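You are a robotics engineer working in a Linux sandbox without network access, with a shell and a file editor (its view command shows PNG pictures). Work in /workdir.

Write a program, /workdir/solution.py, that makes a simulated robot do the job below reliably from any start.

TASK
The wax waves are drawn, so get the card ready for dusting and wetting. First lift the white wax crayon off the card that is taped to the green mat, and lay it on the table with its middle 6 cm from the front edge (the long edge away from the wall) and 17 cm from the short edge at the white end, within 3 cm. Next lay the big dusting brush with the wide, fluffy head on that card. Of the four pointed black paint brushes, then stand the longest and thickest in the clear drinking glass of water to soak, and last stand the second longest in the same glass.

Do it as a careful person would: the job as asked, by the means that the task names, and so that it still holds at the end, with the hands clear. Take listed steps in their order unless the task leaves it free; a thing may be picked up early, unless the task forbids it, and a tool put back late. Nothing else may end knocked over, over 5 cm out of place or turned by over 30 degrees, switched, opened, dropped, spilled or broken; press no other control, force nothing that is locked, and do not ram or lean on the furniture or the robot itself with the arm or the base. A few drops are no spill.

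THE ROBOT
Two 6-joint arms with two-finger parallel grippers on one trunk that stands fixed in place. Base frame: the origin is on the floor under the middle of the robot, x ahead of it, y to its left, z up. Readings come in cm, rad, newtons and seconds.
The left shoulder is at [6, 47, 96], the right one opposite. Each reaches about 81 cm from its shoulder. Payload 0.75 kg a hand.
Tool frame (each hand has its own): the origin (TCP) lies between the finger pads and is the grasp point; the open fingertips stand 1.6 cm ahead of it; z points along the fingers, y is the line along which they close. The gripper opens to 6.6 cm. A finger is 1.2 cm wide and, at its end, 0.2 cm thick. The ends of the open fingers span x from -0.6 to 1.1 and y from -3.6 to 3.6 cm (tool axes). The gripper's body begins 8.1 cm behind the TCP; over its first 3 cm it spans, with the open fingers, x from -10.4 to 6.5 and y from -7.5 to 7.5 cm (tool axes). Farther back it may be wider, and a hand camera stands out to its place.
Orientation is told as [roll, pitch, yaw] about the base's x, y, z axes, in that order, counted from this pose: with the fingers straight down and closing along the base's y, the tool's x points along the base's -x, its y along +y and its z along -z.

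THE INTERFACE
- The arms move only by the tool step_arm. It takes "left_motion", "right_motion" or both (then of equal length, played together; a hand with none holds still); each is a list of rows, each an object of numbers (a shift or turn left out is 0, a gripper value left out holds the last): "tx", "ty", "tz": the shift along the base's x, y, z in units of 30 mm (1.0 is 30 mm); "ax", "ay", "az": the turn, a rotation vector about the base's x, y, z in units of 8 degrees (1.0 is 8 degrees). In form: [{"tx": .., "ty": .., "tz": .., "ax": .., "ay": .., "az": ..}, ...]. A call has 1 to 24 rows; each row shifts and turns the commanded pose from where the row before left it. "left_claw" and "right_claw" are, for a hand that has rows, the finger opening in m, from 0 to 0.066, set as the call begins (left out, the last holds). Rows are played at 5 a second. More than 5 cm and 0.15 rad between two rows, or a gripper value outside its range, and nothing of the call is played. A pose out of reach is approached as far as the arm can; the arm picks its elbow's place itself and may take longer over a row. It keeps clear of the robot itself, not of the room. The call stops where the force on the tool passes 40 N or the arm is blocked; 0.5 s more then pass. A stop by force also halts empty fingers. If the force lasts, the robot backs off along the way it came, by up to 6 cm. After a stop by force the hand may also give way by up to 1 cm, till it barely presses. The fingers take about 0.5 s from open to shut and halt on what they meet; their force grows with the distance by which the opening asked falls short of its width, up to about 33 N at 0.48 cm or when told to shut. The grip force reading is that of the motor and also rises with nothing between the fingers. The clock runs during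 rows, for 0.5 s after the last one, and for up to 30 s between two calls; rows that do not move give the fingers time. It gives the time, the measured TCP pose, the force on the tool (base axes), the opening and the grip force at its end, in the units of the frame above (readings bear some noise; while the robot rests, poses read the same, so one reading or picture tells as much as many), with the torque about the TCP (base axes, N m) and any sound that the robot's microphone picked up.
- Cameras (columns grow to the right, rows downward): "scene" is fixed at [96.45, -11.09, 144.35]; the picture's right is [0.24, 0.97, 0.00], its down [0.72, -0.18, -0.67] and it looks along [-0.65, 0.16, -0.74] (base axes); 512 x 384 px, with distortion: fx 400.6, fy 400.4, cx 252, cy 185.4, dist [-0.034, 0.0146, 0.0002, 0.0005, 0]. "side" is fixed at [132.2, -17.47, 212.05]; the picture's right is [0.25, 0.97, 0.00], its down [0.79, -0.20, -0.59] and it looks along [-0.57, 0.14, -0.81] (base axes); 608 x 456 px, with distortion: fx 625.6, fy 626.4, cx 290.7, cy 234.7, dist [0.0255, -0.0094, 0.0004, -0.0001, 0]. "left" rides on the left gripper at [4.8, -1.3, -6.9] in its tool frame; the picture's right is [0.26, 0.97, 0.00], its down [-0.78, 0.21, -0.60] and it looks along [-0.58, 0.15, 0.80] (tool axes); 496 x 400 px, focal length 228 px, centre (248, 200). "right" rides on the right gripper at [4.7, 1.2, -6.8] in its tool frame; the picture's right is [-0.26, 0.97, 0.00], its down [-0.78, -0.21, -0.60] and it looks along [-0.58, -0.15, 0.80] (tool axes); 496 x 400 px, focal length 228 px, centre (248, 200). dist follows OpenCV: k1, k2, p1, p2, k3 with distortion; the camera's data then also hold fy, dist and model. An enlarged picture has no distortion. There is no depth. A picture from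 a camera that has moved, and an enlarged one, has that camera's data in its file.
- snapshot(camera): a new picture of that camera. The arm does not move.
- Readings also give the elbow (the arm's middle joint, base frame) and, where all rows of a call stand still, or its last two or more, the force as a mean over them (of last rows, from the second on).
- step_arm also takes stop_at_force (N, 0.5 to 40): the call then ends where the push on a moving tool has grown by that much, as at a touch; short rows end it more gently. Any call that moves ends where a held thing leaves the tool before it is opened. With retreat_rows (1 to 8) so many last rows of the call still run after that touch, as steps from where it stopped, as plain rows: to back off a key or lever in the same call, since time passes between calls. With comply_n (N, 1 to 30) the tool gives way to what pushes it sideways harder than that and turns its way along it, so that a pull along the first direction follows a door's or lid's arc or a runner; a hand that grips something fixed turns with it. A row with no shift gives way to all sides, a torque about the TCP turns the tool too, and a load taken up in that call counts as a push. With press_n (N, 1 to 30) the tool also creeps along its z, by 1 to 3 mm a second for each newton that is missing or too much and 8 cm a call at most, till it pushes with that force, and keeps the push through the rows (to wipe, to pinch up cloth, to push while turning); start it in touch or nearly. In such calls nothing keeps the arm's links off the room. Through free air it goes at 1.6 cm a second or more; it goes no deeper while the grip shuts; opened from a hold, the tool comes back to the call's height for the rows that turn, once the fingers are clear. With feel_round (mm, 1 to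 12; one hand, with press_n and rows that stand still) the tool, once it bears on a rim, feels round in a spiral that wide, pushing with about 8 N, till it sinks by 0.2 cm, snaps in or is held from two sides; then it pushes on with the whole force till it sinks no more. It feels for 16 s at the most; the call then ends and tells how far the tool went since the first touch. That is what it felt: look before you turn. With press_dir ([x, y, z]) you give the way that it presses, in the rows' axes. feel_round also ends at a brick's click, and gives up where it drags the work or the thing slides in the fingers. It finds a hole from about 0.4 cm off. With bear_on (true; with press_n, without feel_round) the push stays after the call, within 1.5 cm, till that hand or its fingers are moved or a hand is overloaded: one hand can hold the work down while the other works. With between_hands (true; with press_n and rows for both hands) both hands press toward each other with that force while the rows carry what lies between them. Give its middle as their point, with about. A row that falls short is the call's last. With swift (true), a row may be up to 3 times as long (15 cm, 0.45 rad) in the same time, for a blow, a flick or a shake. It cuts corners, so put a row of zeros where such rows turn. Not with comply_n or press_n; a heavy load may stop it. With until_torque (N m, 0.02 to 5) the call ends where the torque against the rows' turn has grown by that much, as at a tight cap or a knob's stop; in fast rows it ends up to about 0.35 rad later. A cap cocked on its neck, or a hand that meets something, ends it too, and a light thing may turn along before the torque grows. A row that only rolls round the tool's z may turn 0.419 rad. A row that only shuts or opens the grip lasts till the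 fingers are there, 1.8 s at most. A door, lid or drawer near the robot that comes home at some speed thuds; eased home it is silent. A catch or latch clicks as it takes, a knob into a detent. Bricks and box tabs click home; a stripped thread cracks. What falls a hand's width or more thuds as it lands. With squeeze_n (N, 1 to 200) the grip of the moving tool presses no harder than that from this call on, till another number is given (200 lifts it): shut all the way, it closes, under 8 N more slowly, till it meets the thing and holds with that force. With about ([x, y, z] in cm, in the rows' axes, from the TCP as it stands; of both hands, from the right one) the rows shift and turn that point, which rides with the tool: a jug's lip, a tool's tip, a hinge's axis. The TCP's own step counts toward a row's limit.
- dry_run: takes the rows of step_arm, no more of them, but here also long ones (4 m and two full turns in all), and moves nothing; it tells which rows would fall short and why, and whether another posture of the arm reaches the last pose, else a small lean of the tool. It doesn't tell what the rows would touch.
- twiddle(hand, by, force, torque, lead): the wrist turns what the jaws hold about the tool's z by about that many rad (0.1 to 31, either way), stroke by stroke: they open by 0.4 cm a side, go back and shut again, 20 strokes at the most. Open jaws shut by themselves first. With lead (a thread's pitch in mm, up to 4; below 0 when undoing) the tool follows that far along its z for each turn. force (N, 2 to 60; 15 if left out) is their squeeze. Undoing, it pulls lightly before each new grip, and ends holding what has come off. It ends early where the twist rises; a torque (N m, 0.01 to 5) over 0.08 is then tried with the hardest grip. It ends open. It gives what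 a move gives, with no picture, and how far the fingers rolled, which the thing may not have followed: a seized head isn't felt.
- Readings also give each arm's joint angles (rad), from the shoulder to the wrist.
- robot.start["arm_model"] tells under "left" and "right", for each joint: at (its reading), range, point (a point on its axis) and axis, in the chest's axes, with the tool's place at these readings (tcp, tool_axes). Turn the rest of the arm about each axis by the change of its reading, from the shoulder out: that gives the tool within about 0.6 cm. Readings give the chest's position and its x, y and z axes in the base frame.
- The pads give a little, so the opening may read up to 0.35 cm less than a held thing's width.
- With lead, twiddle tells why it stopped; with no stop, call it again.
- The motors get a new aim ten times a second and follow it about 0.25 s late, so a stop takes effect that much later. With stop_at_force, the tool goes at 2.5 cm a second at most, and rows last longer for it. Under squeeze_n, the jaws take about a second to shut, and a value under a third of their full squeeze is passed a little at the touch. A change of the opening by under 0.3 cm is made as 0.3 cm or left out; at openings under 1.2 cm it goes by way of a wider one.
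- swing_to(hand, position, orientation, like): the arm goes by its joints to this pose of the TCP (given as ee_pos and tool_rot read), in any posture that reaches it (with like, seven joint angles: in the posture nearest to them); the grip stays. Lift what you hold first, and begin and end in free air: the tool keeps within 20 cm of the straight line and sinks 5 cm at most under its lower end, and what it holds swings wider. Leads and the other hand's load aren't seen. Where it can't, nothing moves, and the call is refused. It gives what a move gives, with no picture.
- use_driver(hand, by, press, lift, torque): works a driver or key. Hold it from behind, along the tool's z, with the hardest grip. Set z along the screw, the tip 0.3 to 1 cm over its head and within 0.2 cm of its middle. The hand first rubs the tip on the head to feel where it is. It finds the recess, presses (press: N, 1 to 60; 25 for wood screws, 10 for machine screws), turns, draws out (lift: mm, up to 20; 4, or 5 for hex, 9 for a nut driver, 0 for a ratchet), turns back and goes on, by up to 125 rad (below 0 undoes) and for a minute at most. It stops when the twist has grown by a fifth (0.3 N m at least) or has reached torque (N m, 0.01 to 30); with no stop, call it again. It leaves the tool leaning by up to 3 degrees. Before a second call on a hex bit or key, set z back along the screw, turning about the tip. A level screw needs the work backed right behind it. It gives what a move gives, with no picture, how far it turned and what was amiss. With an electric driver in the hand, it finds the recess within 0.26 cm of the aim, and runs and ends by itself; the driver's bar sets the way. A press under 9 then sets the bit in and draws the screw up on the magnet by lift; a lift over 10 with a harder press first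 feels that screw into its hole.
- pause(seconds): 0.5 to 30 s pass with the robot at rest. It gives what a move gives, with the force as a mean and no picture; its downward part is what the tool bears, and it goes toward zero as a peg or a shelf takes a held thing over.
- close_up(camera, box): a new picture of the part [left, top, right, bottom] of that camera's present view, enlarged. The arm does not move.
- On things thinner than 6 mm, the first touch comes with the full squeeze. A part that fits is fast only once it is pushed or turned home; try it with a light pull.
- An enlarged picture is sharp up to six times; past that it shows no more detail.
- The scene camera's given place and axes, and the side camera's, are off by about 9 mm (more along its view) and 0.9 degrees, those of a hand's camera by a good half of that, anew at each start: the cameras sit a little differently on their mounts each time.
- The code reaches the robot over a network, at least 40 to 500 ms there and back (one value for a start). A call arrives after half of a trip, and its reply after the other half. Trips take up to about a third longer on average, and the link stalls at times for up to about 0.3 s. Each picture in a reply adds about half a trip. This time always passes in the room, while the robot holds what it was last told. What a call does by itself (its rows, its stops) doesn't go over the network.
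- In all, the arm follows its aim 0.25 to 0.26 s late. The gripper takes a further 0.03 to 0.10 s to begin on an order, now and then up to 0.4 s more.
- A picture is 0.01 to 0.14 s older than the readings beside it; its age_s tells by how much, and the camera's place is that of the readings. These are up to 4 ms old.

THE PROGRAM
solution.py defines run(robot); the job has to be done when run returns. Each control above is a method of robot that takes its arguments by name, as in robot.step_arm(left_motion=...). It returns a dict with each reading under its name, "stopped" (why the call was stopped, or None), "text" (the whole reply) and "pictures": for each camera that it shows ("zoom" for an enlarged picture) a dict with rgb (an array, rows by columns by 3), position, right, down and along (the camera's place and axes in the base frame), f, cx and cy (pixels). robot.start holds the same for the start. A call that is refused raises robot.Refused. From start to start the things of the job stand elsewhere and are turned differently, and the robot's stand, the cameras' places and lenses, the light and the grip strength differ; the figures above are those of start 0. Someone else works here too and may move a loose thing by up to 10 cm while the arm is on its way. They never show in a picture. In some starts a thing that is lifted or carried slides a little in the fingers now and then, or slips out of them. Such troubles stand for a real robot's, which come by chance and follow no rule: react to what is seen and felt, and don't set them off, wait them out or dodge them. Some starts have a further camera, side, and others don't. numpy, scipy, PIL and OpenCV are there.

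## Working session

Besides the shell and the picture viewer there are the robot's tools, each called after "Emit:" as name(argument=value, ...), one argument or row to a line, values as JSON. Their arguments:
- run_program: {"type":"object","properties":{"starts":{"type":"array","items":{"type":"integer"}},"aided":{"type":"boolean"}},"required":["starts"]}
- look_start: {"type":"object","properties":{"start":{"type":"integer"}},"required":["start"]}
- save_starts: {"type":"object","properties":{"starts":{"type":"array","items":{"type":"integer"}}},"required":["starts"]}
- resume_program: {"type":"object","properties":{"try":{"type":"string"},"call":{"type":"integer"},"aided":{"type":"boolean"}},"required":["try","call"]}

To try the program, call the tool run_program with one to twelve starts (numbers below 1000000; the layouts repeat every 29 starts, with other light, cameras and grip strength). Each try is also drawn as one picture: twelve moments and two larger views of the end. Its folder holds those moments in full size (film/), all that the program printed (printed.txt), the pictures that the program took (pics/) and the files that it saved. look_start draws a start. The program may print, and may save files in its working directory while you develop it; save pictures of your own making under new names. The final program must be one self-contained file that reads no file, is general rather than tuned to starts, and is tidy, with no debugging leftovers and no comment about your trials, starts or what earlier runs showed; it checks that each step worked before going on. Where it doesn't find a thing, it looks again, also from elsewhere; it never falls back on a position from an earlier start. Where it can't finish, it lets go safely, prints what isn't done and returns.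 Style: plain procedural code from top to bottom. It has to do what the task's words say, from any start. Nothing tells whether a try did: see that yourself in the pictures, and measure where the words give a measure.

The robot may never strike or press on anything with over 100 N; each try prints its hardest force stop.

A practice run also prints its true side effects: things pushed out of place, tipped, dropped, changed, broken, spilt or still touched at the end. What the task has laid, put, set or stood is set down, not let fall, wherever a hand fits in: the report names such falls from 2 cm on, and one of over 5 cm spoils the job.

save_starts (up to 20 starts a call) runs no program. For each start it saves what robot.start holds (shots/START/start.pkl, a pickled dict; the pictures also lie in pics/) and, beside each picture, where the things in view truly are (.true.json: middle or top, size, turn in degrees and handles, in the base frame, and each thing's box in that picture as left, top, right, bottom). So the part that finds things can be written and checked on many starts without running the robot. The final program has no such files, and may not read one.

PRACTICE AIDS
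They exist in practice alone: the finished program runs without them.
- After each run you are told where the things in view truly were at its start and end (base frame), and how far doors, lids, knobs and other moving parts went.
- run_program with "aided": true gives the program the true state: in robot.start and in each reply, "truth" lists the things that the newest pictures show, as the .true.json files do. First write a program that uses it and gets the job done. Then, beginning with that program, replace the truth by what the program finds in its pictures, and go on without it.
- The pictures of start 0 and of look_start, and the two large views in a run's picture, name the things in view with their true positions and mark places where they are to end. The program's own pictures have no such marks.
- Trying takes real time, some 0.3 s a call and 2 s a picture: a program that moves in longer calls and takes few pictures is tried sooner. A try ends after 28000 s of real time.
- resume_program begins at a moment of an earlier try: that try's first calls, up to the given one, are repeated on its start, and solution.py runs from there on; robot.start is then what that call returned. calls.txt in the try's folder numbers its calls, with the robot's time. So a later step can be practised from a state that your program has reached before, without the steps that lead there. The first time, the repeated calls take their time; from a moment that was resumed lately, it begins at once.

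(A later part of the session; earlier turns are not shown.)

```bash
cd /workdir && cat src/40_things.py
```

```text
# ---------------------------------------------------------------- the shapes of the things

def table_height(world):
    return world.calibration[2]


def table_inset(world, points):
    """How far points lie inside the table's front and short edges."""
    return seen_from(table_frame(world.calibration), points)[..., :2].min(-1)


def ground_height(world, points):
    """The height of the table or the mat under these points."""
    on_mat = np.all(np.abs(seen_from(mat_frame(world.calibration), points)[..., :2]) < np.divide(MAT_SIZE, 2), -1)
    return table_height(world) + MAT_THICKNESS * on_mat


def length(name):
    return PROFILES[name][-1][0]


def radius_at(name, along):
    """A rod's radius at distances from its middle. A rod's pose has its x axis toward the tip."""
    return np.interp(along + length(name) / 2, *np.array([row[:2] for row in PROFILES[name]]).T)


def rod_points(poses, along):
    return carry(poses, np.outer(along, [1, 0, 0]))


def rod_balls(name, poses):
    along = np.linspace(-0.5, 0.5, 21) * length(name)
    centres = rod_points(poses, along)
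    return np.concatenate([centres, np.broadcast_to(radius_at(name, along)[:, None], centres.shape[:-1] + (1,))], -1)


def rod_pose(middles, ways):
    across = unit(np.cross(UP, ways))
    return frame(np.stack([ways, across, np.cross(ways, across)], -1), middles)


def lying(world, name, middles, yaws):
    """Poses of a rod at rest on the table."""
    height, slope = RESTING[name]
    middles = middles * [1, 1, 0] + (ground_height(world, middles)[:, None] + height) * UP
    return rod_pose(middles, unit(heading(yaws) + slope * UP))


def standing(name, glass, bearings, leans, outward, sideways):
    """Poses of a brush with its tip on the glass's floor, so far off the centre, and its butt toward the bearing."""
    toward = heading(bearings)
    tips = glass[:3, 3] + GLASS_FLOOR * UP - outward[:, None] * toward + sideways[:, None] * np.cross(UP, toward)
    ways = -np.sin(leans)[:, None] * toward - np.cos(leans)[:, None] * UP
    return rod_pose(tips - length(name) / 2 * ways, ways)


def resting_in_glass(name, glass, bearings, twists):
    """Poses of a brush that leans on the rim at these bearings, with its tip at the wall about opposite."""
    tips = glass[:3, 3] + GLASS_FLOOR * UP - 3.1 * heading(bearings + twists)
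    ways = unit(tips - glass[:3, 3] - GLASS_HEIGHT * UP - (3.55 - 1.25 * radius_at(name, 0)) * heading(bearings))
    return rod_pose(tips - length(name) / 2 * ways, ways)


def is_upright(pose):
    return pose[2, 0] < -0.5


def thing_gaps(name, pose, balls):
    """Each ball's gap to a thing. The glass counts as solid."""
    x, y, z = np.moveaxis((balls[..., :3] - pose[:3, 3]) @ pose[:3, :3], -1, 0)
    if name == GLASS:
        return corner_gap(np.hypot(x, y) - GLASS_RIM - 0.4, z - GLASS_HEIGHT - 0.3) - balls[..., 3]
    beyond = np.maximum(np.abs(x) - length(name) / 2, 0)
    return np.sqrt(beyond ** 2 + y ** 2 + z ** 2) - radius_at(name, x) - balls[..., 3]


# ---------------------------------------------------------------- finding the things

def ramp(values, low, high):
    return np.clip((values - low) / (high - low), 0, 1)


def add_channels(world, view):
    """Each pixel against the table's white: how black, orange and jet black it is, its log brightness, coolness, darkness and warmth."""
    table = colours_at(view, on_table(world, *grid(np.arange(1, 47), np.arange(1, 50), [0])))
    table = table[np.isfinite(table[:, 0])]
    if len(table) > 300 or view.camera not in world.whites:
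        world.whites[view.camera] = np.median(table if len(table) > 30 else view.rgb.reshape(-1, 3), 0)
    red, green, blue = cv2.split(cv2.GaussianBlur(view.rgb, (0, 0), 0.6) / world.whites[view.camera].astype(np.float32))
    light, warmth = (red + green + blue) / 3, (red - blue) / (red + blue + 0.05)
    span = int(4 * view.focal / (view.pose[2, 3] - table_height(world))) | 1
    lit = cv2.morphologyEx(cv2.medianBlur(light, 5), cv2.MORPH_CLOSE, np.ones((span, span)))
    shade, plain = light / np.clip(cv2.blur(lit, (5, 5)), 0.6, 1.15), ramp(green - red, 0.16, 0.08)
    matt = cv2.morphologyEx(shade, cv2.MORPH_OPEN, np.ones((span // 8 + 2,) * 2))
    channels = np.stack([ramp(shade, 0.68, 0.38) * plain * ramp(red - blue, 0.24, 0.12), ramp(warmth, 0.15, 0.3),
                         ramp(matt, 0.42, 0.25) * plain, np.log(light + 0.1),
                         cv2.GaussianBlur((green + blue - 2 * red) / (light + 0.1), (0, 0), 1.2), ramp(shade, 0.95, 0.3) * plain, warmth], -1)
    view.channels = np.where(view.hidden[..., None], np.nan, channels).astype(np.float32)


def sample(view, points, channel):
    return view.channels[pixel_index(view, project(view, points)) + (channel,)]


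def rod_samples(view, poses, along, offsets, channels):
    """A channel's values at places along a rod, and at each of them at offsets across it as the camera sees it."""
    across = unit(np.cross(poses[:, :3, 0], poses[:, :3, 3] - view.pose[:3, 3]))
    return sample(view, rod_points(poses, along)[:, :, None] + offsets[..., None] * across[:, None, None], channels)


def brush_evidence(view, name, poses, count, slack):
    """How well a view bears out a brush at these poses, and how much of it shows, both as shares of the whole."""
    profile = PROFILES[name]
    distances = np.linspace(profile[0][0] + 0.1, length(name) - 0.5, count)
    looks = np.array([row[2] for row in profile])[np.searchsorted([row[0] for row in profile], distances) - 1]
    along = distances - length(name) / 2
    radii = np.maximum(radius_at(name, along), 0.15)
    offsets = np.outer(np.maximum(radii / 2, radii - 0.28), [-1, 0, 1, 0, 0]) + np.outer(radii + 0.3 + slack, [0, 0, 0, -1, 1])
    values = rod_samples(view, poses, along, offsets, looks[:, :1].astype(int))
    inside, beside, painted = values[..., :3].mean(-1), values[..., 3:].max(-1), looks[:, 3] < 0
    scores = np.clip(looks[:, 1] * inside + looks[:, 2] * beside + looks[:, 3], painted - 2.0, painted * 1.0)
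    return np.nansum(scores, -1) / painted.sum(), np.isfinite(scores[:, painted]).mean(-1)


def crayon_evidence(view, name, poses, count, slack):
    """The same for the crayon, which is white on white: by its two printed bands, with no marks beside them."""
    along, aside = np.linspace(-3.8, 3.8, count), 0.8 + slack / 3
    rows = np.swapaxes(rod_samples(view, poses, along, np.array([-0.26, -0.09, 0.09, 0.26, -aside, aside]), 3), 1, 2)
    shown = np.isfinite(rows)
    light = np.nansum(rows, -1, keepdims=True) / np.maximum(shown.sum(-1, keepdims=True), 1)
    band_pass = gaussian_filter1d(np.eye(count), count / 35) - gaussian_filter1d(np.eye(count), count / 5)
    rows = np.nan_to_num(rows - light) @ band_pass
    inside, beside = rows[:, :4].mean(1), rows[:, 4:]
    bands = inside @ (np.stack([along < 0, along > 0]) * unit(-np.interp(np.abs(along), *CRAYON_PRINT) @ band_pass)).T
    clutter = np.sort(dot(beside, beside)) @ [3, 0.4]
    likeness = (bands.sum(-1) - 0.25 * np.ptp(bands, axis=-1)) / np.sqrt(dot(inside, inside) + clutter + 0.001 * count)
    too_dark = ramp(light[:, :4, 0].mean(1), -0.55, -1.0) + ramp(inside.std(1), 0.2, 0.4)
    share = np.where(shown.mean((1, 2)) > 0.85, 1, 0)
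    return (2.5 * likeness - 1.42 - too_dark) * share, share


def raised_evidence(view, name, rods, count):
    """How well a view bears out a paint brush that is off the table, before any background: by its dark handle, its bright
    ferrule and its orange hair. The view may show it a little shifted and turned."""
    shifts, turns = grid(np.arange(-0.6, 0.61, 0.2), [-0.04, 0, 0.04]).T
    across = unit(np.cross(rods[:, :3, 0], rods[:, :3, 3] - view.pose[:3, 3]))[:, None]
    poses = rod_pose(rods[:, None, :3, 3] + shifts[:, None] * across, rods[:, None, :3, 0] + turns[:, None] * across).reshape(-1, 4, 4)
    distances = np.linspace(0.3, length(name) - 1, count)
    ferrule, hair = (next(row[0] for row in PROFILES[name] if row[2] == look) for look in (BARE, ORANGE))
    along = distances - length(name) / 2
    values = rod_samples(view, poses, along, np.outer(radius_at(name, along) + 0.35, [0, -1, 1]), np.where(distances > hair, 6, 3)[:, None])
    inside, rises = values[..., 0], values[..., 1:] - values[..., :1]
    dark, warm = 2 * ramp(inside, -0.6, -0.9) - 1, 2 * ramp(inside, 0.15, 0.35) - 1
    scores = np.select([distances < ferrule, distances < hair],
                       [np.minimum(dark, np.clip(rises / 0.25, -1, 1).mean(-1)), np.minimum(-dark, ramp(rises, 0, -0.3).mean(-1))],
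                       2 * np.minimum(warm, ramp(rises, 0, -0.15).mean(-1)))
    return (np.nan_to_num(scores).mean(-1).reshape(len(rods), -1) - 0.1 * shifts ** 2 - 20 * turns ** 2).max(1)


def rod_evidence(view, name, poses, count=50, slack=0.0):
    return (crayon_evidence if name == CRAYON else brush_evidence)(view, name, poses, count, slack)


def merit(view, name, poses):
    """The evidence, with a brush's hidden parts counted as half right so that they don't push a fit aside."""
    score, shown = rod_evidence(view, name, poses)
    return score if name == CRAYON else score + (1 - shown) / 2


def fit_rod(view, name, pose, spread, pivot=0.0):
    """The pose near this one that fits best. The spread is in the rod's axes, with turns about a point along it."""
    spread, hinge = np.array(spread) + 1e-9, frame(np.eye(3), [pivot, 0, 0])

    def poses(changes):
        return pose @ hinge @ nudge(changes) @ np.linalg.inv(hinge)

    best = poses(climb(lambda changes: merit(view, name, poses(changes)) - 0.003 * dot(changes / spread, changes / spread), spread))
    score, shown = np.ravel(rod_evidence(view, name, best[None]))
    return SimpleNamespace(pose=best, quality=score / max(shown, 0.5), shown=shown)


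def follow_lying(world, view, name, pose):
    """The best fit of a rod that lies at this pose, elsewhere on its line, or turned round about its handle."""
    shifts, flips = grid(np.arange(-10, 10.1, 0.5), [0, 1]).T
    poses = lying(world, name, rod_points(pose, shifts - 0.36 * length(name) * flips), yaw_of(pose) + np.pi * flips)
    moves = np.abs(shifts) + 2 * flips
    there, elsewhere = poses[np.argmin(moves)], poses[np.argmax(merit(view, name, poses) - 0.06 * np.minimum(moves, 4))]
    fit = fit_rod(view, name, there, LYING_SPREAD)
    if np.abs(there - elsewhere).max() > 0.6:
        other = fit_rod(view, name, elsewhere, LYING_SPREAD)
        if other.quality > fit.quality and other.shown > min(fit.shown - 0.2, 0.8):
            return other
    return fit


def lying_candidates(world, view, name):
    """Poses on and about the table's white end that put a brush's middle on a black line, or the crayon's band on a dark spot."""
    cells = on_table(world, *grid(np.arange(-2, WHITE_END[0] + (10 if name == CRAYON else 2), 0.3), np.arange(-2, 56, 0.3), [RESTING[name][0] + 0.1]))
    ring = cells[:, None] + (radius_at(name, 0) + 0.8) * heading(np.arange(8) * np.pi / 4) @ view.pose[:3, :3].T
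    if name == CRAYON:
        spots, anchor = cells[sample(view, cells, 5) - np.sort(sample(view, ring, 5))[:, -2] > 0.12], 2.4
    else:
        channel = PROFILES[name][1][2][0]
        beside = np.nan_to_num(sample(view, ring, channel), nan=1).reshape(-1, 2, 4).max(1).min(1)
        spots, anchor = cells[sample(view, cells, channel) - beside > 0.5], 0.0
    spot, yaws = grid(np.arange(0, len(spots), len(spots) // 600 + 1), np.radians(np.arange(0, 360, 5))).T
    return lying(world, name, spots[spot.astype(int)] - anchor * heading(yaws), yaws)


def is_ruled_out(view, others, name, poses):
    """Whether a rod at these poses would lie in the place of another, or the crayon's print could be a part of the glass."""
    balls, shares = rod_balls(name, poses), np.zeros(len(poses))
    for other, pose in others.items():
        if other != GLASS:
            shares += (thing_gaps(other, pose, balls) < -0.1).mean(-1)
        elif name == CRAYON:
            shares += blocked_share(view.pose[:3, 3], balls[..., :3], np.c_[carry(pose, np.outer([3, 6, 9], UP)), [GLASS_RIM] * 3], 0.3)
    return shares > 0.3


def best_fits(view, name, poses):
    """Fits from the four best of these poses that lie apart from each other, the best fit first."""
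    poses, fits = poses[np.argsort(-rod_evidence(view, name, poses, slack=0.3)[0])], []
    while len(poses) and len(fits) < 4:
        fits.append(fit_rod(view, name, poses[0], LYING_SPREAD))
        poses = poses[np.linalg.norm(poses[:, :3, 3] - poses[0, :3, 3], axis=1) > 4]
    return sorted(fits, key=lambda fit: -fit.quality * fit.shown)


def is_this_brush(world, view, name, fit):
    """Whether the fit shows from butt to hair, has orange hair, and isn't bettered by a brush of another size."""
    hair = rod_points(fit.pose, length(name) / 2 - np.linspace(1.2, 2.2, 5))
    if not is_visible(view, rod_points(fit.pose, np.linspace(-0.55, 0.45, 20) * length(name))).all() or sample(view, hair, 1).mean() < 0.4:
        return False
    for rival in {DUSTER, THICK, MEDIUM, THIN} - {name}:
        quality = follow_lying(world, view, rival, fit.pose).quality
        NOTE(world, "  rival", name[:14], rival[:14], fit.quality, quality, quiet=quality < fit.quality - 0.15)
        if quality > fit.quality + 0.12 * (name != DUSTER and radius_at(rival, 0) < radius_at(name, 0)):
            return False
    return True


def closer_view(world, view, points):
    closer = take_view(world, view.camera, points)
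    place_view(world, closer, view.wobble)
    add_channels(world, closer)
    return closer


def search_lying(world, view, name, others):
    """The best fit of a rod anywhere on the table that a closer look bears out, or None."""
    poses = lying_candidates(world, view, name)
    poses = poses[np.argsort(-rod_evidence(view, name, poses, 16, 0.6)[0])[:800]]
    for fit in best_fits(view, name, poses[~is_ruled_out(view, others, name, poses)]):
        if fit.quality > DOUBTFUL_FIT and fit.shown > 0.9 and not is_ruled_out(view, others, name, fit.pose[None])[0]:
            closer = closer_view(world, view, rod_points(fit.pose, np.array([-0.7, 0.7]) * length(name)))
            fit = follow_lying(world, closer, name, fit.pose)
            if fit.quality > SURE_FIT and (name == CRAYON or is_this_brush(world, closer, name, fit)):
                return fit
            NOTE(world, "  refused", view.camera, fit=fit, name=name)
    return None


def search_standing(world, view, name):
    """The best fit of a paint brush at rest in the glass, clear of the other one's picture; or None."""
    bearings, twists = grid(np.radians(np.arange(0, 360, 3)), np.radians(np.arange(-64, 65, 8))).T
    poses = resting_in_glass(name, world.things[GLASS], bearings, twists)
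    scores = rod_evidence(view, name, poses)[0] - 0.1 * twists ** 2
    for other, pose in world.things.items():
        if other == name and is_upright(pose):
            scores -= 0.02 * np.linalg.norm(poses[:, :3, 3] - pose[:3, 3], axis=1)
        elif other == THICK and is_upright(pose):
            scores -= blocked_share(view.pose[:3, 3], rod_points(poses, np.arange(-9, 3)), rod_balls(other, pose), 0, 12)
    best = poses[np.argmax(scores)]
    fit = fit_rod(view, name, best, STANDING_SPREAD)
    NOTE(world, "  standing", view.camera, fit=SimpleNamespace(pose=best, quality=fit.quality, shown=fit.shown), name=name)
    return best if fit.quality * fit.shown > 0.3 else None


def glass_evidence(view, places, count=32):
    """How well a view shows the glass's dark or gleaming rim and its bluish water at these places, and how much shows."""
    ring = heading(np.arange(count) * 2 * np.pi / count)[:, None]
    rim = ring * (GLASS_RIM + np.array([[0], [-0.4], [0.4]])) + GLASS_HEIGHT * UP
    water = ring * (WATER_RADIUS + np.array([[-0.5], [0.5]])) + WATER_LEVEL * UP
    light, cool = sample(view, places[:, None, None] + rim, 3), sample(view, places[:, None, None] + water, 4)
    rises = light[..., 1:] - light[..., :1]
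    ridge = np.clip(np.maximum(rises.min(-1), -0.6 * rises.max(-1)) / 0.2, -0.3, 1)
    tint = np.clip((cool[..., 0] - cool[..., 1]) / 0.08, -1, 1) * (cool[..., 0] < 0.5)
    marks = np.concatenate([ridge, ridge, tint], -1)
    return np.nan_to_num(marks).mean(-1), np.isfinite(marks).mean(-1)


def fit_glass(view, place):
    place = place + climb(lambda shifts: glass_evidence(view, place + shifts)[0], np.array([0.4, 0.4, 0]), 120)
    score, shown = np.ravel(glass_evidence(view, place[None]))
    return SimpleNamespace(pose=frame(np.eye(3), place), quality=1.15 * score / max(shown, 0.5), shown=shown)


def search_glass(world, view):
    places = on_table(world, *grid(np.arange(0, 50, 0.4), np.arange(0, 45, 0.4), [0]))
    fit = fit_glass(view, places[glass_evidence(view, places, 16)[0].argmax()])
    return fit if fit.quality > GOOD_FIT and fit.shown > 0.6 else None


def soaking(world):
    return {name for name, pose in world.things.items() if is_upright(pose)}


def fit_near(world, views, name):
    """The best fit of a thing at or near its last place, or None where no view shows that place."""
    known, fits = world.things[name], []
    for view in views:
        fit = fit_glass(view, known[:3, 3]) if name == GLASS else follow_lying(world, view, name, known)
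        NOTE(world, "  follow", view.camera, fit=fit, name=name, quiet=fit.quality > SURE_FIT or fit.shown < 0.5)
        if fit.shown > 0.5:
            fits.append(fit)
            if fit.quality > SURE_FIT:
                break
    return max(fits, key=lambda fit: fit.quality, default=None)


def pose_change(old, new):
    return np.linalg.norm((old - new)[:2, 3]) + 5 * abs(np.sin(yaw_of(old) - yaw_of(new)))


def update_things(world, views, wanted):
    """Bring the poses of the things on the table up to date, and tell which of the wanted ones don't show.

    Each is sought near its last place first, and everywhere if that leaves a doubt. A weak fit
    only confirms the last place, and a brush that is plainly gone from there is forgotten.
    """
    names = [name for name in THINGS if not (world.load and name == world.load.name)]
    fits = {name: fit_near(world, views, name) if name in set(world.things) - soaking(world) else None for name in names}
    found = {name: fit.pose for name, fit in fits.items() if fit and fit.quality > SURE_FIT}
    doubtful = [name for name, fit in fits.items() if name not in found and (name in wanted or fit and fit.shown > 0.7)]
    for view, name in product(views, doubtful):
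        if name not in found:
            others = {other: pose for other, pose in world.things.items() if other not in doubtful} | found
            fit = search_glass(world, view) if name == GLASS else search_lying(world, view, name, others)
            NOTE(world, "  search", view.camera, fit=fit, name=name)
            if fit and (not fits[name] or fit.quality > fits[name].quality + 0.1):
                found[name] = fit.pose
    for name in doubtful:
        if fits[name] and name not in found:
            if fits[name].quality > DOUBTFUL_FIT and pose_change(world.things[name], fits[name].pose) < 2:
                found[name] = world.things[name]
            elif fits[name].quality < 0 and name not in (CRAYON, GLASS):
                del world.things[name]
    for name in soaking(world) if GLASS in found else ():
        world.things[name] = shifted(world.things[name], (found[GLASS] - world.things[GLASS])[:3, 3])
    world.things.update(found)
    return set(wanted) - set(found)
```

```bash
cd /workdir && cat src/50_plan.py
```

```text
# ---------------------------------------------------------------- keeping clear

def other_hand(hand):
    return HANDS[1 - HANDS.index(hand)]


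def arm_balls(arm, pose, width):
    return np.concatenate(arm_parts(arm, pose, width)[:-1], -2)


def present_balls(world, hand):
    return np.concatenate(arm_parts(world.arms[hand], tool_pose(world, hand), opening(world, hand)))


def corner_gap(first, second):
    """Signed distance from the region in which both measures are negative."""
    return np.hypot(np.maximum(first, 0), np.maximum(second, 0)) + np.minimum(np.maximum(first, second), 0)


def fixed_gaps(world, hand, balls):
    """Each ball's gap to the robot's stand, the furniture at the sides and the other arm, less a reserve."""
    x, y, z, radius = np.moveaxis(balls, -1, 0)
    other = present_balls(world, other_hand(hand))[::-3]
    arm = (cdist(balls[..., :3].reshape(-1, 3), other[:, :3]) - other[:, 3]).min(1).reshape(x.shape)
    return np.minimum.reduce([corner_gap(x - STAND_FRONT, z - STAND_TOP) - 1, arm - 4,
                              corner_gap(FREE_SIDEWAYS - np.abs(y), z - FURNITURE_TOP)]) - radius


def gaps(world, hand, balls, ignore=(), table=True):
    """The least gap between a set of balls and everything round them."""
    least = fixed_gaps(world, hand, balls)
    if table:
        least = np.minimum(least, balls[..., 2] - balls[..., 3] - table_height(world))
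    for name, pose in world.things.items():
        if name not in ignore:
            least = np.minimum(least, thing_gaps(name, pose, balls))
    return least.min(-1)


def shortfall(value, wanted):
    """A cost that rises from 0 at the wanted value to 1 at nothing."""
    return np.maximum(1 - value / wanted, 0) ** 2


def scene_eye(world):
    return np.array(world.robot.start["pictures"]["scene"]["position"])


def travel(world, hand, goal):
    """Take the hand, with what it holds, through free air to this pose along the clearest of several arcs."""
    arm = world.arms[hand]
    start, end = arm_angles(arm, tool_pose(world, hand)), arm_angles(arm, goal)
    time = np.linspace(0, 1, 41)[:, None]
    smooth, arch = time ** 2 * (3 - 2 * time), np.sin(np.pi * time) ** 0.6
    lifts, timings = grid([0, 0.06, 0.12, 0.2, 0.3, 0.45, 0.6], [0, -1, 1]).T[..., None, None]
    shares = smooth + timings * smooth * (1 - smooth) * [-1, -1, -1, 1, 1, 1]
    paths = start + shares * (end - start) - lifts * arch * np.eye(6)[1]
    poses = arm_chain(arm, paths)[2]
    balls = arm_balls(arm, poses, opening(world, hand))
    costs = 4 * lifts.ravel() + 0.1 * np.abs(timings.ravel())
    if world.load and world.load.hand == hand:
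        rods = poses @ world.load.hold
        balls = np.concatenate([balls, rod_balls(world.load.name, rods)], -2)
        costs = costs + 5 * (table_inset(world, rods[..., :3, 3]) < 4).mean(-1)
    clear = gaps(world, hand, balls)
    best = np.argmin(costs + 3 * shortfall(clear, 4).sum(-1))
    if clear[best].min() < min(0, clear[best, 0] - 0.3):
        raise Trouble("there is no free way for the %s hand" % hand)
    follow(world, hand, paths[best], 2.5 if world.load else 4.0)


# ---------------------------------------------------------------- places to look from

def viewpoints(arm, eyes, target):
    """Tool poses, in all rolls, that bring the target over or between the finger tips as seen from each of these places."""
    eye, roll, tilt = grid(np.arange(len(eyes)), np.arange(16) * np.pi / 8, [0.22, 0.42]).T
    eyes = eyes[eye.astype(int)]
    ways = unit(target - eyes)
    across = unit(np.cross([1.0, 0.1, 0.0], ways))
    axes = np.stack([np.cross(across, ways), across, ways], -1) @ turn_about(2, roll) @ turn_about(1, tilt)
    poses = frame(axes, eyes - axes @ arm.mount[:3, 3])
    return poses[joint_room(arm, arm_angles(arm, poses)) > 0.15]


def viewing_costs(world, hand, poses, points):
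    """The costs of a cramped posture, of a long way to it and of points that the hand's camera would not see."""
    arm = world.arms[hand]
    angles, cameras, balls = arm_angles(arm, poses), poses @ arm.mount, arm_balls(arm, poses, OPEN)
    local, clear = seen_from(cameras, points), gaps(world, hand, balls)
    unseen = np.any(np.abs(local[..., :2]) > local[..., 2:] * [1.0, 0.8], -1).mean(-1)
    for cover in (balls[:, :2 * len(FINGER_BALLS)], present_balls(world, other_hand(hand))):
        unseen += blocked_share(cameras[:, :3, 3], points, cover)
    costs = 3 * shortfall(joint_room(arm, angles), 0.5) + 5 * shortfall(clear, 4) + 4 * unseen
    return np.where(clear > 1, costs + 0.1 * np.abs(angles - read_angles(world, hand)).sum(-1), np.inf)


def watch(world, hand, points):
    """Park the hand at its side, open and out of the fixed camera's way, with its own camera on these points."""
    arm = world.arms[hand]
    poses = viewpoints(arm, grid([22, 30, 38], np.sign(arm.shoulder[1]) * np.array([35, 41]), [110, 118]), points.mean(0))
    costs = viewing_costs(world, hand, poses, points) + 8 * blocked_share(scene_eye(world), points, arm_balls(arm, poses, OPEN))
    if not np.isfinite(costs.min()):
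        raise Trouble("the %s hand has no free place to wait in" % hand)
    if np.abs(arm_angles(arm, poses[np.argmin(costs)]) - read_angles(world, hand)).max() > 0.12:
        travel(world, hand, poses[np.argmin(costs)])
    if opening(world, hand) < OPEN - 0.5:
        set_opening(world, hand, OPEN, 1)


def inspect(world, hands, points, earlier):
    """Bring one of these hands over the table, to see the points against its white in a posture unlike the earlier ones."""
    target, options = points.mean(0), []
    for hand in hands:
        arm = world.arms[hand]
        poses = viewpoints(arm, target + grid(np.arange(-24, 19, 6), np.arange(-18, 19, 6), [30]), target)
        eyes = carry(poses, arm.mount[None, :3, 3])
        behind = eyes + (points - eyes) * (eyes[..., 2:] - table_height(world)) / (eyes[..., 2:] - points[:, 2:])
        costs = viewing_costs(world, hand, poses, points) + np.linalg.norm(eyes[:, 0] - target, axis=1) / 8
        costs += 5 * (table_inset(world, behind) < 1).mean(-1)
        for angles in earlier[hand]:
            costs += 4 * shortfall(np.linalg.norm((arm_angles(arm, poses) - angles) * [2, 2, 1.5, 1.5, 1.5, 0.7], axis=1), 3)
        options += [(cost, hand, pose) for cost, pose in zip(costs, poses) if np.isfinite(cost)]
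    if not options:
        raise Trouble("there is no free place to look from")
    _, hand, pose = min(options, key=lambda option: option[0])
    travel(world, hand, pose)
    earlier[hand].append(read_angles(world, hand))
    return hand


# ---------------------------------------------------------------- grips and deliveries

def backed_off(poses, distance):
    return shifted(poses, -np.asarray(distance)[..., None] * poses[..., :3, 2])


def grip_poses(world, name, grips):
    """For grips (place along the rod, pitch toward its tip, roll, half turn): tool poses with the finger tips
    on the ground, and the rod's poses in the tool's axes."""
    along, pitch, roll, half_turn = grips.T
    rods = world.things[name] @ frame(turn_about(0, roll), np.zeros(3))
    axes = rods[:, :3, :3] @ turn_about(1, np.pi - pitch) @ turn_about(2, half_turn)
    places = rod_points(world.things[name], along)
    poses = frame(axes, places - axes @ FINGER_TIP)
    tips = FINGER_BALLS[:2]
    lowest = (carry(poses, tips[:, :3] * [1, 0, 1])[..., 2] - tips[:, 3]).min(1) - (radius_at(name, along) + 0.1) * np.abs(axes[:, 2, 1])
    bite = (lowest - ground_height(world, places)) / -axes[:, 2, 2]
    poses = backed_off(poses, -np.clip(bite, 0.1, 1.3))
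    return poses, np.linalg.inv(poses) @ rods


def grip_width(name, along):
    return 2 * radius_at(name, along)


def reach_costs(arm, poses):
    room = joint_room(arm, arm_angles(arm, poses))
    return np.where(room > 0.06, 5 * shortfall(room, 0.6), np.inf)


def gap_costs(gap, wanted):
    return np.where(gap > -0.15, 4 * shortfall(gap, wanted), np.inf)


def hand_gaps(world, hand, poses, width, ignore):
    """The gap round the arm, whose fingers alone may touch the table."""
    balls = arm_balls(world.arms[hand], poses, width)
    above = (balls[..., 2] - balls[..., 3])[..., 2 * len(FINGER_BALLS):].min(-1) - table_height(world)
    return np.minimum(gaps(world, hand, balls, ignore, table=False), above - 1)


def grip_options(world, hand, name):
    """Grips that this hand can reach, with their costs."""
    pitches, rolls = np.radians([0, 10, -10, 20, -20, 28, -28, 36, -36, 44, -44]), np.radians([0, 8, -8, 15, -15, 20, -20, 23, -23, 26, -26, 30, -30])
    grips = grid(GRIP_PLACES[name], pitches, rolls, [0, np.pi])
    poses = grip_poses(world, name, grips)[0]
    arm, place = world.arms[hand], grips[:, 0] - GRIP_PLACES[name][0]
    pitch, roll = np.abs(grips[:, 1:3].T)
    costs = 0.1 * place ** 2 + (pitch / 0.55) ** 4 + (pitch / 0.9) ** 2 + (roll / 0.25) ** 2 + 25 * pitch * roll ** 2
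    costs += reach_costs(arm, poses) + 0.3 * reach_costs(arm, backed_off(poses, HOVER))
    keep = np.argsort(costs)[:min(400, np.isfinite(costs).sum())]
    grips, poses, costs = grips[keep], poses[keep], costs[keep]
    width = grip_width(name, GRIP_PLACES[name][0]) + GRIP_PLAY
    down = np.min([hand_gaps(world, hand, backed_off(poses, back), width, [name]) for back in (0, HOVER / 2)], 0)
    over = hand_gaps(world, hand, backed_off(poses, HOVER), OPEN, [name])
    lifted = gaps(world, hand, rod_balls(name, shifted(world.things[name], -HOVER / 2 * poses[:, :3, 2])), [name])
    costs += gap_costs(down, 1.5) + 0.5 * gap_costs(over, 2) + 0.5 * shortfall(lifted, 1)
    return [SimpleNamespace(hand=hand, grip=grip, cost=cost) for grip, cost in zip(grips, costs) if np.isfinite(cost)]


def crayon_goal(world):
    return on_table(world, CRAYON_GOAL + (0,))[0]


def crayon_miss(world, poses):
    """How far the crayon's middle may be from its goal; it lies a little to either side of the label's middle."""
    return np.linalg.norm((rod_points(poses, [-0.6, 0.6]) - crayon_goal(world))[..., :2], axis=-1).max(-1)


def crayon_places(world):
    """Poses round the crayon's goal, as near to it as the things that lie there allow."""
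    distance, bearing, yaw = grid([0, 0.8, 1.4, 1.8, 2.1, 2.3], np.arange(16) * np.pi / 8, np.arange(36) * np.pi / 18).T
    poses = lying(world, CRAYON, crayon_goal(world) + distance[:, None] * heading(bearing), yaw)
    balls = rod_balls(CRAYON, poses)
    gap = np.min([thing_gaps(name, pose, balls).min(-1) for name, pose in world.things.items() if name != CRAYON], 0)
    costs = 0.5 * crayon_miss(world, poses) ** 2 + 9 * ramp(crayon_miss(world, poses), 2.1, 2.9) + 2 * gap_costs(gap, 2.5) + 4 * shortfall(table_inset(world, balls[..., :3]).min(-1), 2)
    keep = np.argsort(np.where((distance == 0) & (bearing > 0), np.inf, costs))[:300]
    return poses[keep], costs[keep]


def duster_places(world):
    """Poses along the card that bring both the belly and the head of the dusting brush onto it."""
    mat = mat_frame(world.calibration)
    back, aside, yaw = grid([0.8, 1.7, 2.5], [0, -1.2, 1.2], np.arange(36) * np.pi / 18).T
    ways = heading(yaw_of(mat) + yaw)
    poses = lying(world, DUSTER, mat[:3, 3] - back[:, None] * ways + aside[:, None] * np.cross(UP, ways), yaw_of(mat) + yaw)
    return poses, 0.6 * (back - 1.7) ** 2 + 0.5 * aside ** 2 + 6 * np.cos(yaw) ** 2


def brush_places(world, name):
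    """Poses of a paint brush that leans in the glass much as it will rest there."""
    styles = np.array([[0.52, 2.2, 0, 0], [0.45, 1.8, 1.4, 0.5], [0.45, 1.8, -1.4, 0.5], [0.35, 1.7, 0, 1],
                       [0.3, 1.2, 1.7, 2], [0.3, 1.2, -1.7, 2]])  # lean, outward, sideways, cost
    style, bearing = grid(np.arange(len(styles)), np.arange(24) * np.pi / 12).T
    lean, outward, sideways, costs = styles[style.astype(int)].T
    poses = shifted(standing(name, world.things[GLASS], bearing, lean, outward, sideways), 0.3 * UP)
    if name == THICK and MEDIUM in world.things:
        butts = world.things[GLASS][:3, 3] + 10 * heading(bearing)
        costs = costs + 4 * shortfall(np.linalg.norm(butts - rod_points(world.things[MEDIUM], GRIP_PLACES[MEDIUM][:1]), axis=1), 22)
    return poses, costs


def entry_shifts(name, rods):
    """From where a rod is to end to where its way down begins: for a paint brush, with its tip over the glass's middle."""
    if name not in (THICK, MEDIUM):
        return np.broadcast_to(5 * UP, rods[..., :3, 3].shape)
    return (GLASS_HEIGHT - GLASS_FLOOR + 2) * UP - 5.2 * rods[..., :3, 0] * [1, 1, 0]


def plan_delivery(world, hand, name, hold, near=None):
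    """The best pose for the rod at its goal, rolled as the hand would have it, and its cost."""
    arm, in_glass = world.arms[hand], name in (THICK, MEDIUM)
    rods, costs = brush_places(world, name) if in_glass else crayon_places(world) if name == CRAYON else duster_places(world)
    rolls = np.arange(24) * np.pi / 12 if in_glass else np.radians([0, 8, -8, 16, -16, 24, -24])
    rods = (rods[:, None] @ frame(turn_about(0, rolls), np.zeros(3))).reshape(-1, 4, 4)
    costs = (costs[:, None] + (0 if in_glass else (rolls / 0.3) ** 2) + 0 * rolls).ravel()
    poses, shifts = rods @ np.linalg.inv(hold), entry_shifts(name, rods)
    costs += reach_costs(arm, poses) + 0.5 * reach_costs(arm, shifted(poses, shifts)) + 2 * ramp(poses[:, 2, 2], -0.6, 0.1) ** 2
    if near is not None:
        costs += 0.3 * np.abs(arm_angles(arm, shifted(poses, shifts)) - near).sum(-1)
    for stage, count in enumerate((500, 60)):
        keep = np.argsort(costs)[:min(count, np.isfinite(costs).sum())]
        rods, poses, shifts, costs = rods[keep], poses[keep], shifts[keep], costs[keep]
        if not len(keep):
            return None, np.inf
        if stage == 0:
            costs += gap_costs(hand_gaps(world, hand, poses, 2.2, [name]), 2)
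            costs += 0.5 * shortfall(gaps(world, hand, rod_balls(name, rods), [name, GLASS], table=False), 0.8)
    way = [shifted(poses, shifts), shifted(poses, shifts / 2), backed_off(poses, HOVER / 2), backed_off(poses, HOVER)]
    costs += gap_costs(np.min([hand_gaps(world, hand, pose, 3, [name]) for pose in way], 0), 2)
    costs += 0.3 * reach_costs(arm, way[-1])
    lowered = np.concatenate([rod_balls(name, shifted(rods, share * shifts)) for share in (0, 0.25, 0.5, 0.75, 1)], 1)
    costs += 1.5 * shortfall(gaps(world, hand, lowered, [name, GLASS], table=False), 0.8)
    if in_glass:
        costs += 1.5 * blocked_share(scene_eye(world), rod_points(way[0] @ hold, np.linspace(0, 9, 5)), arm_balls(arm, way[0], 1))
    best = np.argmin(costs)
    return rods[best], costs[best]


def plan_grip(world, name):
    """The hand and the grip that serve best both for taking the rod and for delivering it."""
    options = sorted(grip_options(world, "left", name) + grip_options(world, "right", name), key=lambda option: option.cost)
    best, least, deliveries = None, np.inf, {}
    for option in options:
        kind = (option.hand, *option.grip[[0, 1, 3]])
        if option.cost > least - 1 or kind in deliveries or len(deliveries) >= (24 if best else 80):
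            continue
        deliveries[kind] = plan_delivery(world, option.hand, name, grip_poses(world, name, option.grip[None])[1][0])[1]
        if option.cost + deliveries[kind] < least:
            best, least = option, option.cost + deliveries[kind]
    if best is None:
        raise Trouble("no hand can take the %s to its place" % name)
    return best
```

```bash
cd /workdir && cat src/60_look.py src/70_job.py && cat dev/recorder.py
```

```text
# ---------------------------------------------------------------- looking

def work_area(world):
    """Points over the table's white end, some of them as high as the glass."""
    return on_table(world, *grid(np.linspace(-2, 48, 6), np.linspace(-2, 44, 6), [0]), *grid([0, 12], [0, 20, 40], [10]))


def park(world, points):
    for hand in sorted(HANDS, key=lambda hand: tool_pose(world, hand)[2, 3]):
        watch(world, hand, points)


def survey(world):
    """Find the table and calibrate all three cameras on it."""
    park(world, grid(np.linspace(22, 70, 6), np.linspace(-28, 28, 6), [USUAL_TABLE_HEIGHT]))
    for camera in CAMERAS:
        view = take_view(world, camera)
        site = find_site(view)
        if site is not None:
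            world.calibration[SITE] = site
            if calibrate_on_site(world, view):
                break
    else:
        raise Trouble("the table with the green mat was not found")
    earlier = {hand: [] for hand in HANDS}
    for hand in HANDS:
        on_fingers, on_site = False, 0
        for place in [(24, 10, 0), (34, 14, 0), (20, 8, 0), (34, 14, 0), (24, 22, 0), (30, 16, 0)]:
            inspect(world, [hand], on_table(world, place), earlier)
            view = take_view(world, hand)
            on_fingers = on_fingers or calibrate_on_fingers(world, view)
            on_site += calibrate_on_site(world, view)
            if on_fingers and on_site >= 4:
                break
        watch(world, hand, work_area(world))


def follow_mat(world, view):
    """The mat lies loose: take its place anew from this view, and search for it if it has gone far."""
    world.covariance[MAT, MAT] += np.array([0.6, 0.6, 0.03]) ** 2
    if calibrate_on_site(world, view):
        return
    mat = find_mat(view, table_height(world))
    if mat is not None:
        eye, before = view.pose[:3, 3], world.calibration[MAT]
        middle = eye + (mat[:3, 3] - eye) * (table_height(world) - eye[2]) / (mat[2, 3] - eye[2])
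        world.calibration[MAT] = mat_numbers(world.calibration, frame(mat[:3, :3], middle))
        if not calibrate_on_site(world, view):
            world.calibration[MAT] = before


def look(world, cameras, points):
    """New views of these points, each set right by the table's edges where they show."""
    views = [take_view(world, camera, points) for camera in cameras]
    for view in views:
        if view.camera == "scene":
            follow_mat(world, view)
        else:
            calibrate_on_site(world, view)
        add_channels(world, view)
    return views


def look_in_glass(world, brushes, earlier):
    """Which of these paint brushes a look from over the glass shows standing in it."""
    points = world.things[GLASS][:3, 3] + grid([0], [0], [1, 5, 9, 13, 17])
    points = np.concatenate([rod_points(world.things[name], np.arange(-10, 11, 4)) for name in soaking(world)] or [points])
    hand, found = inspect(world, HANDS, points, earlier), set()
    view = look(world, [hand], None)[0]
    for name in (THICK, MEDIUM):
        pose = search_standing(world, view, name) if name in brushes else None
        if pose is not None:
            world.things[name] = pose
            found.add(name)
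    watch(world, hand, work_area(world))
    return found


def look_round(world):
    """Find all things with the hands parked, look from elsewhere for any that don't show, and tell which are missing."""
    area, earlier, in_glass = work_area(world), {hand: [] for hand in HANDS}, soaking(world)
    park(world, area)
    missing = update_things(world, look(world, CAMERAS, area), set(THINGS) - in_glass) | in_glass
    for place in [(12, 12, 0), (36, 16, 0), (16, 36, 0), (24, 8, 0), (40, 34, 0)]:
        if missing & world.handled & {THICK, MEDIUM}:
            missing -= look_in_glass(world, missing & world.handled, earlier)
        if not missing:
            break
        hand = inspect(world, HANDS, on_table(world, place), earlier)
        missing = update_things(world, look(world, ["scene", hand], None), missing)
        watch(world, hand, area)
    return missing


def look_again(world, hands, wanted):
    """Look while a hand is at work. Tells whether all is where it was and the wanted things show, and gives the last view."""
    before, mat = dict(world.things), mat_frame(world.calibration)
    views = look(world, ["scene"], work_area(world)) + look(world, hands, None)
    missing = update_things(world, views, wanted) | set(before) - set(world.things)
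    shifts = [pose_change(before.get(name, pose), pose) for name, pose in world.things.items()]
    shifts.append(pose_change(mat, mat_frame(world.calibration)))
    NOTE(world, "changed", missing, list(world.things), np.array(shifts), quiet=not missing and max(shifts) < 1.2)
    return not missing and max(shifts) < 1.8, views[-1]


def measure_hold(world, views):
    """Find how far the held brush has slid and swung in the fingers from all views together, and tell how well that fits."""
    load = world.load
    tool = tool_pose(world, load.hand)
    hinge = frame(np.eye(3), rod_points(load.hold, [np.linalg.inv(load.hold)[0, 3]])[0])
    slides, swings = grid(np.arange(-6, 6.1, 0.75), np.arange(-0.7, 0.71, 0.05)).T
    for count in (30, 60):
        holds = hinge @ frame(turn_about(1, swings), np.zeros(3)) @ np.linalg.inv(hinge) @ shifted(load.hold, np.outer(slides, load.hold[:3, 0]))
        scores = sum(raised_evidence(view, load.name, tool @ holds, count) for view in views)
        best = np.argmax(scores - 0.03 * np.abs(slides) - 0.3 * np.abs(swings))
        NOTE(world, "hold", slides[best], swings[best], scores[best], fit=SimpleNamespace(pose=tool @ holds[best], quality=0, shown=0), name=load.name, quiet=count == 30, rods=tool @ holds, scores=scores, best=best)
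        slides, swings = grid(slides[best] + np.arange(-0.75, 0.8, 0.25), swings[best] + np.arange(-0.06, 0.07, 0.015)).T
    NOTE(world, "assumed", fit=SimpleNamespace(pose=tool @ load.hold, quality=0, shown=0), name=load.name)
    if scores[best] > HOLD_FIT:
        load.hold = holds[best]
    return scores[best]


# ---------------------------------------------------------------- the steps

def is_holding(world):
    load = world.load
    return load is not None and opening(world, load.hand) > 0.15 and world.reading[load.hand + "_grip_force"] > 5


def check_load(world):
    if not is_holding(world):
        raise Trouble("the %s has left the fingers" % world.load.name)


def approach(world, name):
    """Bring an open hand over the rod and see from there exactly on which line it lies."""
    plan = plan_grip(world, name)
    NOTE(world, "plan", name, plan.hand, plan.grip[0], np.degrees(plan.grip[1:]), plan.cost)
    travel(world, plan.hand, backed_off(grip_poses(world, name, plan.grip[None])[0][0], HOVER))
    unchanged, view = look_again(world, [plan.hand], {name})
    if not unchanged:
        raise Trouble("something has moved while the hand was on its way")
    place_view(world, view)
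    fit = fit_rod(view, name, world.things[name], LYING_SPREAD)
    NOTE(world, "own", fit=fit, name=name)
    if fit.quality > GOOD_FIT / 2:
        world.things[name] = shifted(fit.pose, dot((world.things[name] - fit.pose)[:3, 3], fit.pose[:3, 0]) * fit.pose[:3, 0])
    return plan


def pick_up(world, name):
    """Take the rod with the finger tips lightly on the table, and lift it."""
    plan = approach(world, name)
    hand, width = plan.hand, grip_width(name, plan.grip[0])
    pose, hold = np.concatenate(grip_poses(world, name, plan.grip[None]))
    set_opening(world, hand, width + GRIP_PLAY, 1)
    slide(world, hand, backed_off(pose, [4, 1.8]))
    if not look_again(world, [hand], set())[0]:
        raise Trouble("something has moved while the hand was coming down")
    slide(world, hand, [backed_off(pose, -PRESS)])
    if abs(plan.grip[2]) < 0.2:  # a hand that leans sideways has to sink on while its lower finger draws in
        ease(world, hand)
    set_opening(world, hand, width + 0.55, squeeze_n=SQUEEZE)
    set_opening(world, hand, 0)
    NOTE(world, "shut", hand, "off", (tool_pose(world, hand) - pose)[:3, 3], opening(world, hand), width, world.reading[hand + "_grip_force"])
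    if not 0.62 * width < opening(world, hand) < width + 0.25 or seen_from(pose, tool_pose(world, hand)[None, :3, 3])[0, 2] < -0.7:
        set_opening(world, hand, width + GRIP_PLAY)
        del world.things[name]
        raise Trouble("the fingers did not close on the %s" % name)
    world.load = SimpleNamespace(hand=hand, name=name, hold=hold, origin=world.things.pop(name))
    world.handled.add(name)
    world.set_down.discard(name)
    slide(world, hand, [backed_off(pose, HOVER)], pressing=True)
    check_load(world)


def release(world):
    """Open the fingers a little, let the rod come to rest between them and draw the hand back."""
    hand, name = world.load.hand, world.load.name
    pose = tool_pose(world, hand)
    world.things[name], world.load = pose @ world.load.hold, None
    NOTE(world, "release", name=name, fit=SimpleNamespace(pose=world.things[name], quality=0, shown=0))
    ease(world, hand)
    set_opening(world, hand, opening(world, hand) + RELEASE_PLAY, 5)
    slide(world, hand, [backed_off(pose, HOVER)], pressing=True)


def plan_way_down(world, near=None):
    """The tool's pose with the held rod at its goal, and the shift to where the way down to it begins."""
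    load = world.load
    rod, _ = plan_delivery(world, load.hand, load.name, load.hold, near)
    if rod is None:
        raise Trouble("the %s can't be brought to its place" % load.name)
    return rod @ np.linalg.inv(load.hold), entry_shifts(load.name, rod)


def lower(world, pose, shift):
    """Bring the held rod down to its place. If things move meanwhile, go back up and return False."""
    hand, in_glass = world.load.hand, world.load.name in (THICK, MEDIUM)
    watchers, wanted = (HANDS, {GLASS}) if in_glass else ([hand], set())
    for shares in ([1, 0.7], [0.3]) if in_glass else ([1, 0.4],):
        slide(world, hand, [shifted(pose, share * shift) for share in shares])
        if not look_again(world, watchers, wanted)[0]:
            slide(world, hand, [shifted(pose, shift)])
            return False
    slide(world, hand, [shifted(pose, 0 if in_glass else -PRESS * UP)])
    check_load(world)
    return True


def deliver(world):
    """Carry the held rod to over its place, look again from there, set it down and let go."""
    load = world.load
    pose, shift = plan_way_down(world)
    for _ in range(6):
        travel(world, load.hand, shifted(pose, shift))
        check_load(world)
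        points = rod_points(shifted(pose, shift) @ load.hold, np.linspace(-12, 12, 7))
        if load.name in (THICK, MEDIUM):
            watch(world, other_hand(load.hand), np.r_[points, carry(world.things[GLASS], [2 * UP, 6 * UP, 9 * UP])])
            look_again(world, HANDS, {GLASS})
            measure_hold(world, look(world, ["scene", other_hand(load.hand)], points))
        else:
            look_again(world, [other_hand(load.hand)], set())
        pose, shift = plan_way_down(world, read_angles(world, load.hand))
        ends = rod_points(np.array([shifted(pose, shift), tool_pose(world, load.hand)]) @ load.hold, [-10, 10])
        if np.abs(ends[0] - ends[1]).max() < 3 and lower(world, pose, shift):
            world.set_down.add(load.name)
            return release(world)
    raise Trouble("the place for the %s keeps changing" % load.name)


def lay_back(world):
    """Lift the held rod clear and bring it back to where it lay, or, failing that, down where it is."""
    load = world.load
    pose = load.origin @ np.linalg.inv(load.hold)
    try:
        if is_upright(tool_pose(world, load.hand) @ load.hold):
            depth = table_height(world) + GLASS_HEIGHT + 3 - rod_balls(load.name, tool_pose(world, load.hand) @ load.hold)[:, 2].min()
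            slide(world, load.hand, [shifted(tool_pose(world, load.hand), max(depth, 0) * UP)])
        travel(world, load.hand, backed_off(pose, HOVER))
        slide(world, load.hand, backed_off(pose, [2, -PRESS]))
    except Trouble:
        poses = shifted(tool_pose(world, load.hand), -np.arange(0, 60, 0.2)[:, None] * UP)
        balls = np.concatenate([arm_balls(world.arms[load.hand], poses, opening(world, load.hand)), rod_balls(load.name, poses @ load.hold)], 1)
        if is_holding(world):
            slide(world, load.hand, [poses[np.argmax(gaps(world, load.hand, balls) < 0)]])


def recover(world):
    """Lay down what is still held after a trouble, and lift the hands clear."""
    if is_holding(world):
        lay_back(world)
    if is_holding(world):
        release(world)
    world.load = None
    for hand in HANDS:
        if gaps(world, hand, present_balls(world, hand)[:2 * len(FINGER_BALLS)]) < 2.5:
            slide(world, hand, [backed_off(tool_pose(world, hand), HOVER)])


def is_done(world, name):
    """Whether the thing is at its place. What has merely fallen there is to be taken up and laid down properly."""
    pose = world.things[name]
    if name in (THICK, MEDIUM):
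        return is_upright(pose)
    if name not in world.set_down:
        return False
    if name == CRAYON:
        return crayon_miss(world, pose) < CRAYON_TOLERANCE + (0.4 if DUSTER in world.handled else -0.15)
    places = seen_from(mat_frame(world.calibration), rod_points(pose, [-1, 4]))
    return np.all(np.abs(places[:, :2]) < np.divide(CARD_SIZE, 2) - 1)


def run(robot):
    world = SimpleNamespace(robot=robot, reading=robot.start, arms={hand: describe_arm(robot.start, hand) for hand in HANDS},
                            calibration=np.zeros(len(CALIBRATION_SPREAD)), covariance=np.diag(CALIBRATION_SPREAD ** 2),
                            leads={hand: np.zeros(6) for hand in HANDS}, aims={}, things={}, whites={},
                            handled=set(), set_down=set(), load=None)
    world.calibration[2] = USUAL_TABLE_HEIGHT
    open_steps, surveyed = list(STEPS), False
    for attempt in range(ATTEMPTS + 2):
        try:
            recover(world)
            if not surveyed:
                survey(world)
                surveyed = True
            missing = look_round(world)
            NOTE(world, "round", missing, all=True)
            open_steps = [name for name in STEPS if name not in world.things or not is_done(world, name)]
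            if not open_steps or attempt >= ATTEMPTS:
                break
            lost = missing & {open_steps[0]} or {GLASS} - set(world.things)
            if lost:
                print("The %s was not found." % lost.pop())
                break
            pick_up(world, open_steps[0])
            deliver(world)
        except (Trouble, robot.Refused) as trouble:
            print("Trying again, as %s." % trouble)
    print("Not done: " + "; ".join(STEPS[name] for name in open_steps) + "." if open_steps else "The job is done.")


# ================================================================ development recorder
import pickle, time, traceback
LOG = dict(views=[], moves=[], notes=[], truth={})
np.set_printoptions(suppress=True, linewidth=200, precision=2)
_run, _make_view, _print = run, make_view, print
NOTES = open("notes.txt", "w")


def print(*words, **options):
    if "file" not in options:
        _print(*words, file=NOTES, flush=True)
    _print(*words, **options)


class Spy:
    def __init__(self, robot):
        self._robot, self.start, self.count, self.Refused = robot, robot.start, 0, robot.Refused
        self.note(robot.start)

    def note(self, reply):
        if reply.get("truth"):
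            LOG["truth"] = {t["name"]: t for t in reply["truth"] if "centre" in t}

    def __getattr__(self, name):
        def call(**arguments):
            reply = getattr(self._robot, name)(**arguments)
            self.count += 1
            self.note(reply)
            if name not in ("close_up", "snapshot"):
                LOG["moves"].append(dict(call=self.count, name=name, arguments=arguments, reply={k: v for k, v in reply.items() if k != "pictures"}))
                if reply.get("stopped"):
                    print("   call", self.count, "STOPPED", reply["stopped"])
            return reply
        return call


def flush(keep):
    for entry in LOG["views"][:len(LOG["views"]) - keep]:
        view = entry["view"]
        if not isinstance(view, dict):
            entry["view"] = {k: v for k, v in vars(view).items() if k in ("camera", "given", "focal", "centre", "angles", "pose")}
            entry["view"]["png"] = cv2.imencode(".png", view.rgb.astype(np.uint8))[1]


def make_view(world, camera, picture):
    view = _make_view(world, camera, picture)
    LOG["world"] = world
    LOG["views"].append(dict(call=world.robot.count, view=view, truth=LOG["truth"], reading={k: v for k, v in world.reading.items() if k != "pictures"},
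                             calibration=world.calibration.copy(), covariance=world.covariance.copy(), things=dict(world.things),
                             load=world.load and SimpleNamespace(**vars(world.load))))
    flush(3)
    return view


TRUE_NAMES = {CRAYON: 'white wax crayon', DUSTER: 'soft dusting brush', THICK: 'thick paint brush', MEDIUM: 'medium paint brush', GLASS: 'brush glass'}


def against_truth(world, name, pose):
    t = LOG["truth"].get(TRUE_NAMES[name])
    if t is None:
        return "at %s way %s" % (pose[:3, 3], pose[:3, 0])
    ref = [t for t in world.robot.start["truth"] if t["name"] in ('small craft mat', 'watercolour card')][0]
    A = abs(ref["yaw"] + 90) < 5
    true_table = frame(turn_about(2, np.radians(-90 if A else -45)), (22, 20, 76) if A else (22.63, 8.485, 76))
    mine = true_table @ np.linalg.inv(table_frame(world.calibration)) @ pose
    error = mine[:3, 3] - t["centre"] + (4.6 * UP if name == GLASS else 0)
    if name == GLASS:
        return "err %s" % error
    return "err(rod axes) %s yaw %.1f/%s pitch %.1f/%s" % (error @ mine[:3, :3], np.degrees(np.arctan2(mine[1, 0], mine[0, 0])), t.get("yaw"), np.degrees(np.arcsin(mine[2, 0])), t.get("tilt"))


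def NOTE(world, *words, fit=None, name=None, all=False, quiet=False, **more):
    if quiet:
        return
    words = [round(float(w), 2) if isinstance(w, float) else w for w in words]
    if name:
        words += [name[:14], "none" if fit is None else "q %.2f shown %.2f %s" % (fit.quality, fit.shown, against_truth(world, name, fit.pose))]
    print("[%d v%d %.0fs]" % (world.robot.count, len(LOG["views"]), world.reading["clock"]), *words, file=NOTES, flush=True)
    if all:
        for name, pose in world.things.items():
            print("      ", name[:14], against_truth(world, name, pose), file=NOTES, flush=True)


def run(robot):
    began = time.process_time()
    try:
        _run(Spy(robot))
    except Exception:
        print(traceback.format_exc())
    import resource
    print("cpu", round(time.process_time() - began, 1), "pictures", len(LOG["views"]), "MB", resource.getrusage(resource.RUSAGE_SELF).ru_maxrss // 1024)
    world = LOG.pop("world", None)
    flush(0)
    LOG["start"] = robot.start
    LOG["calibration"] = None if world is None else world.calibration
    pickle.dump(LOG, open("log.pkl", "wb"))
```

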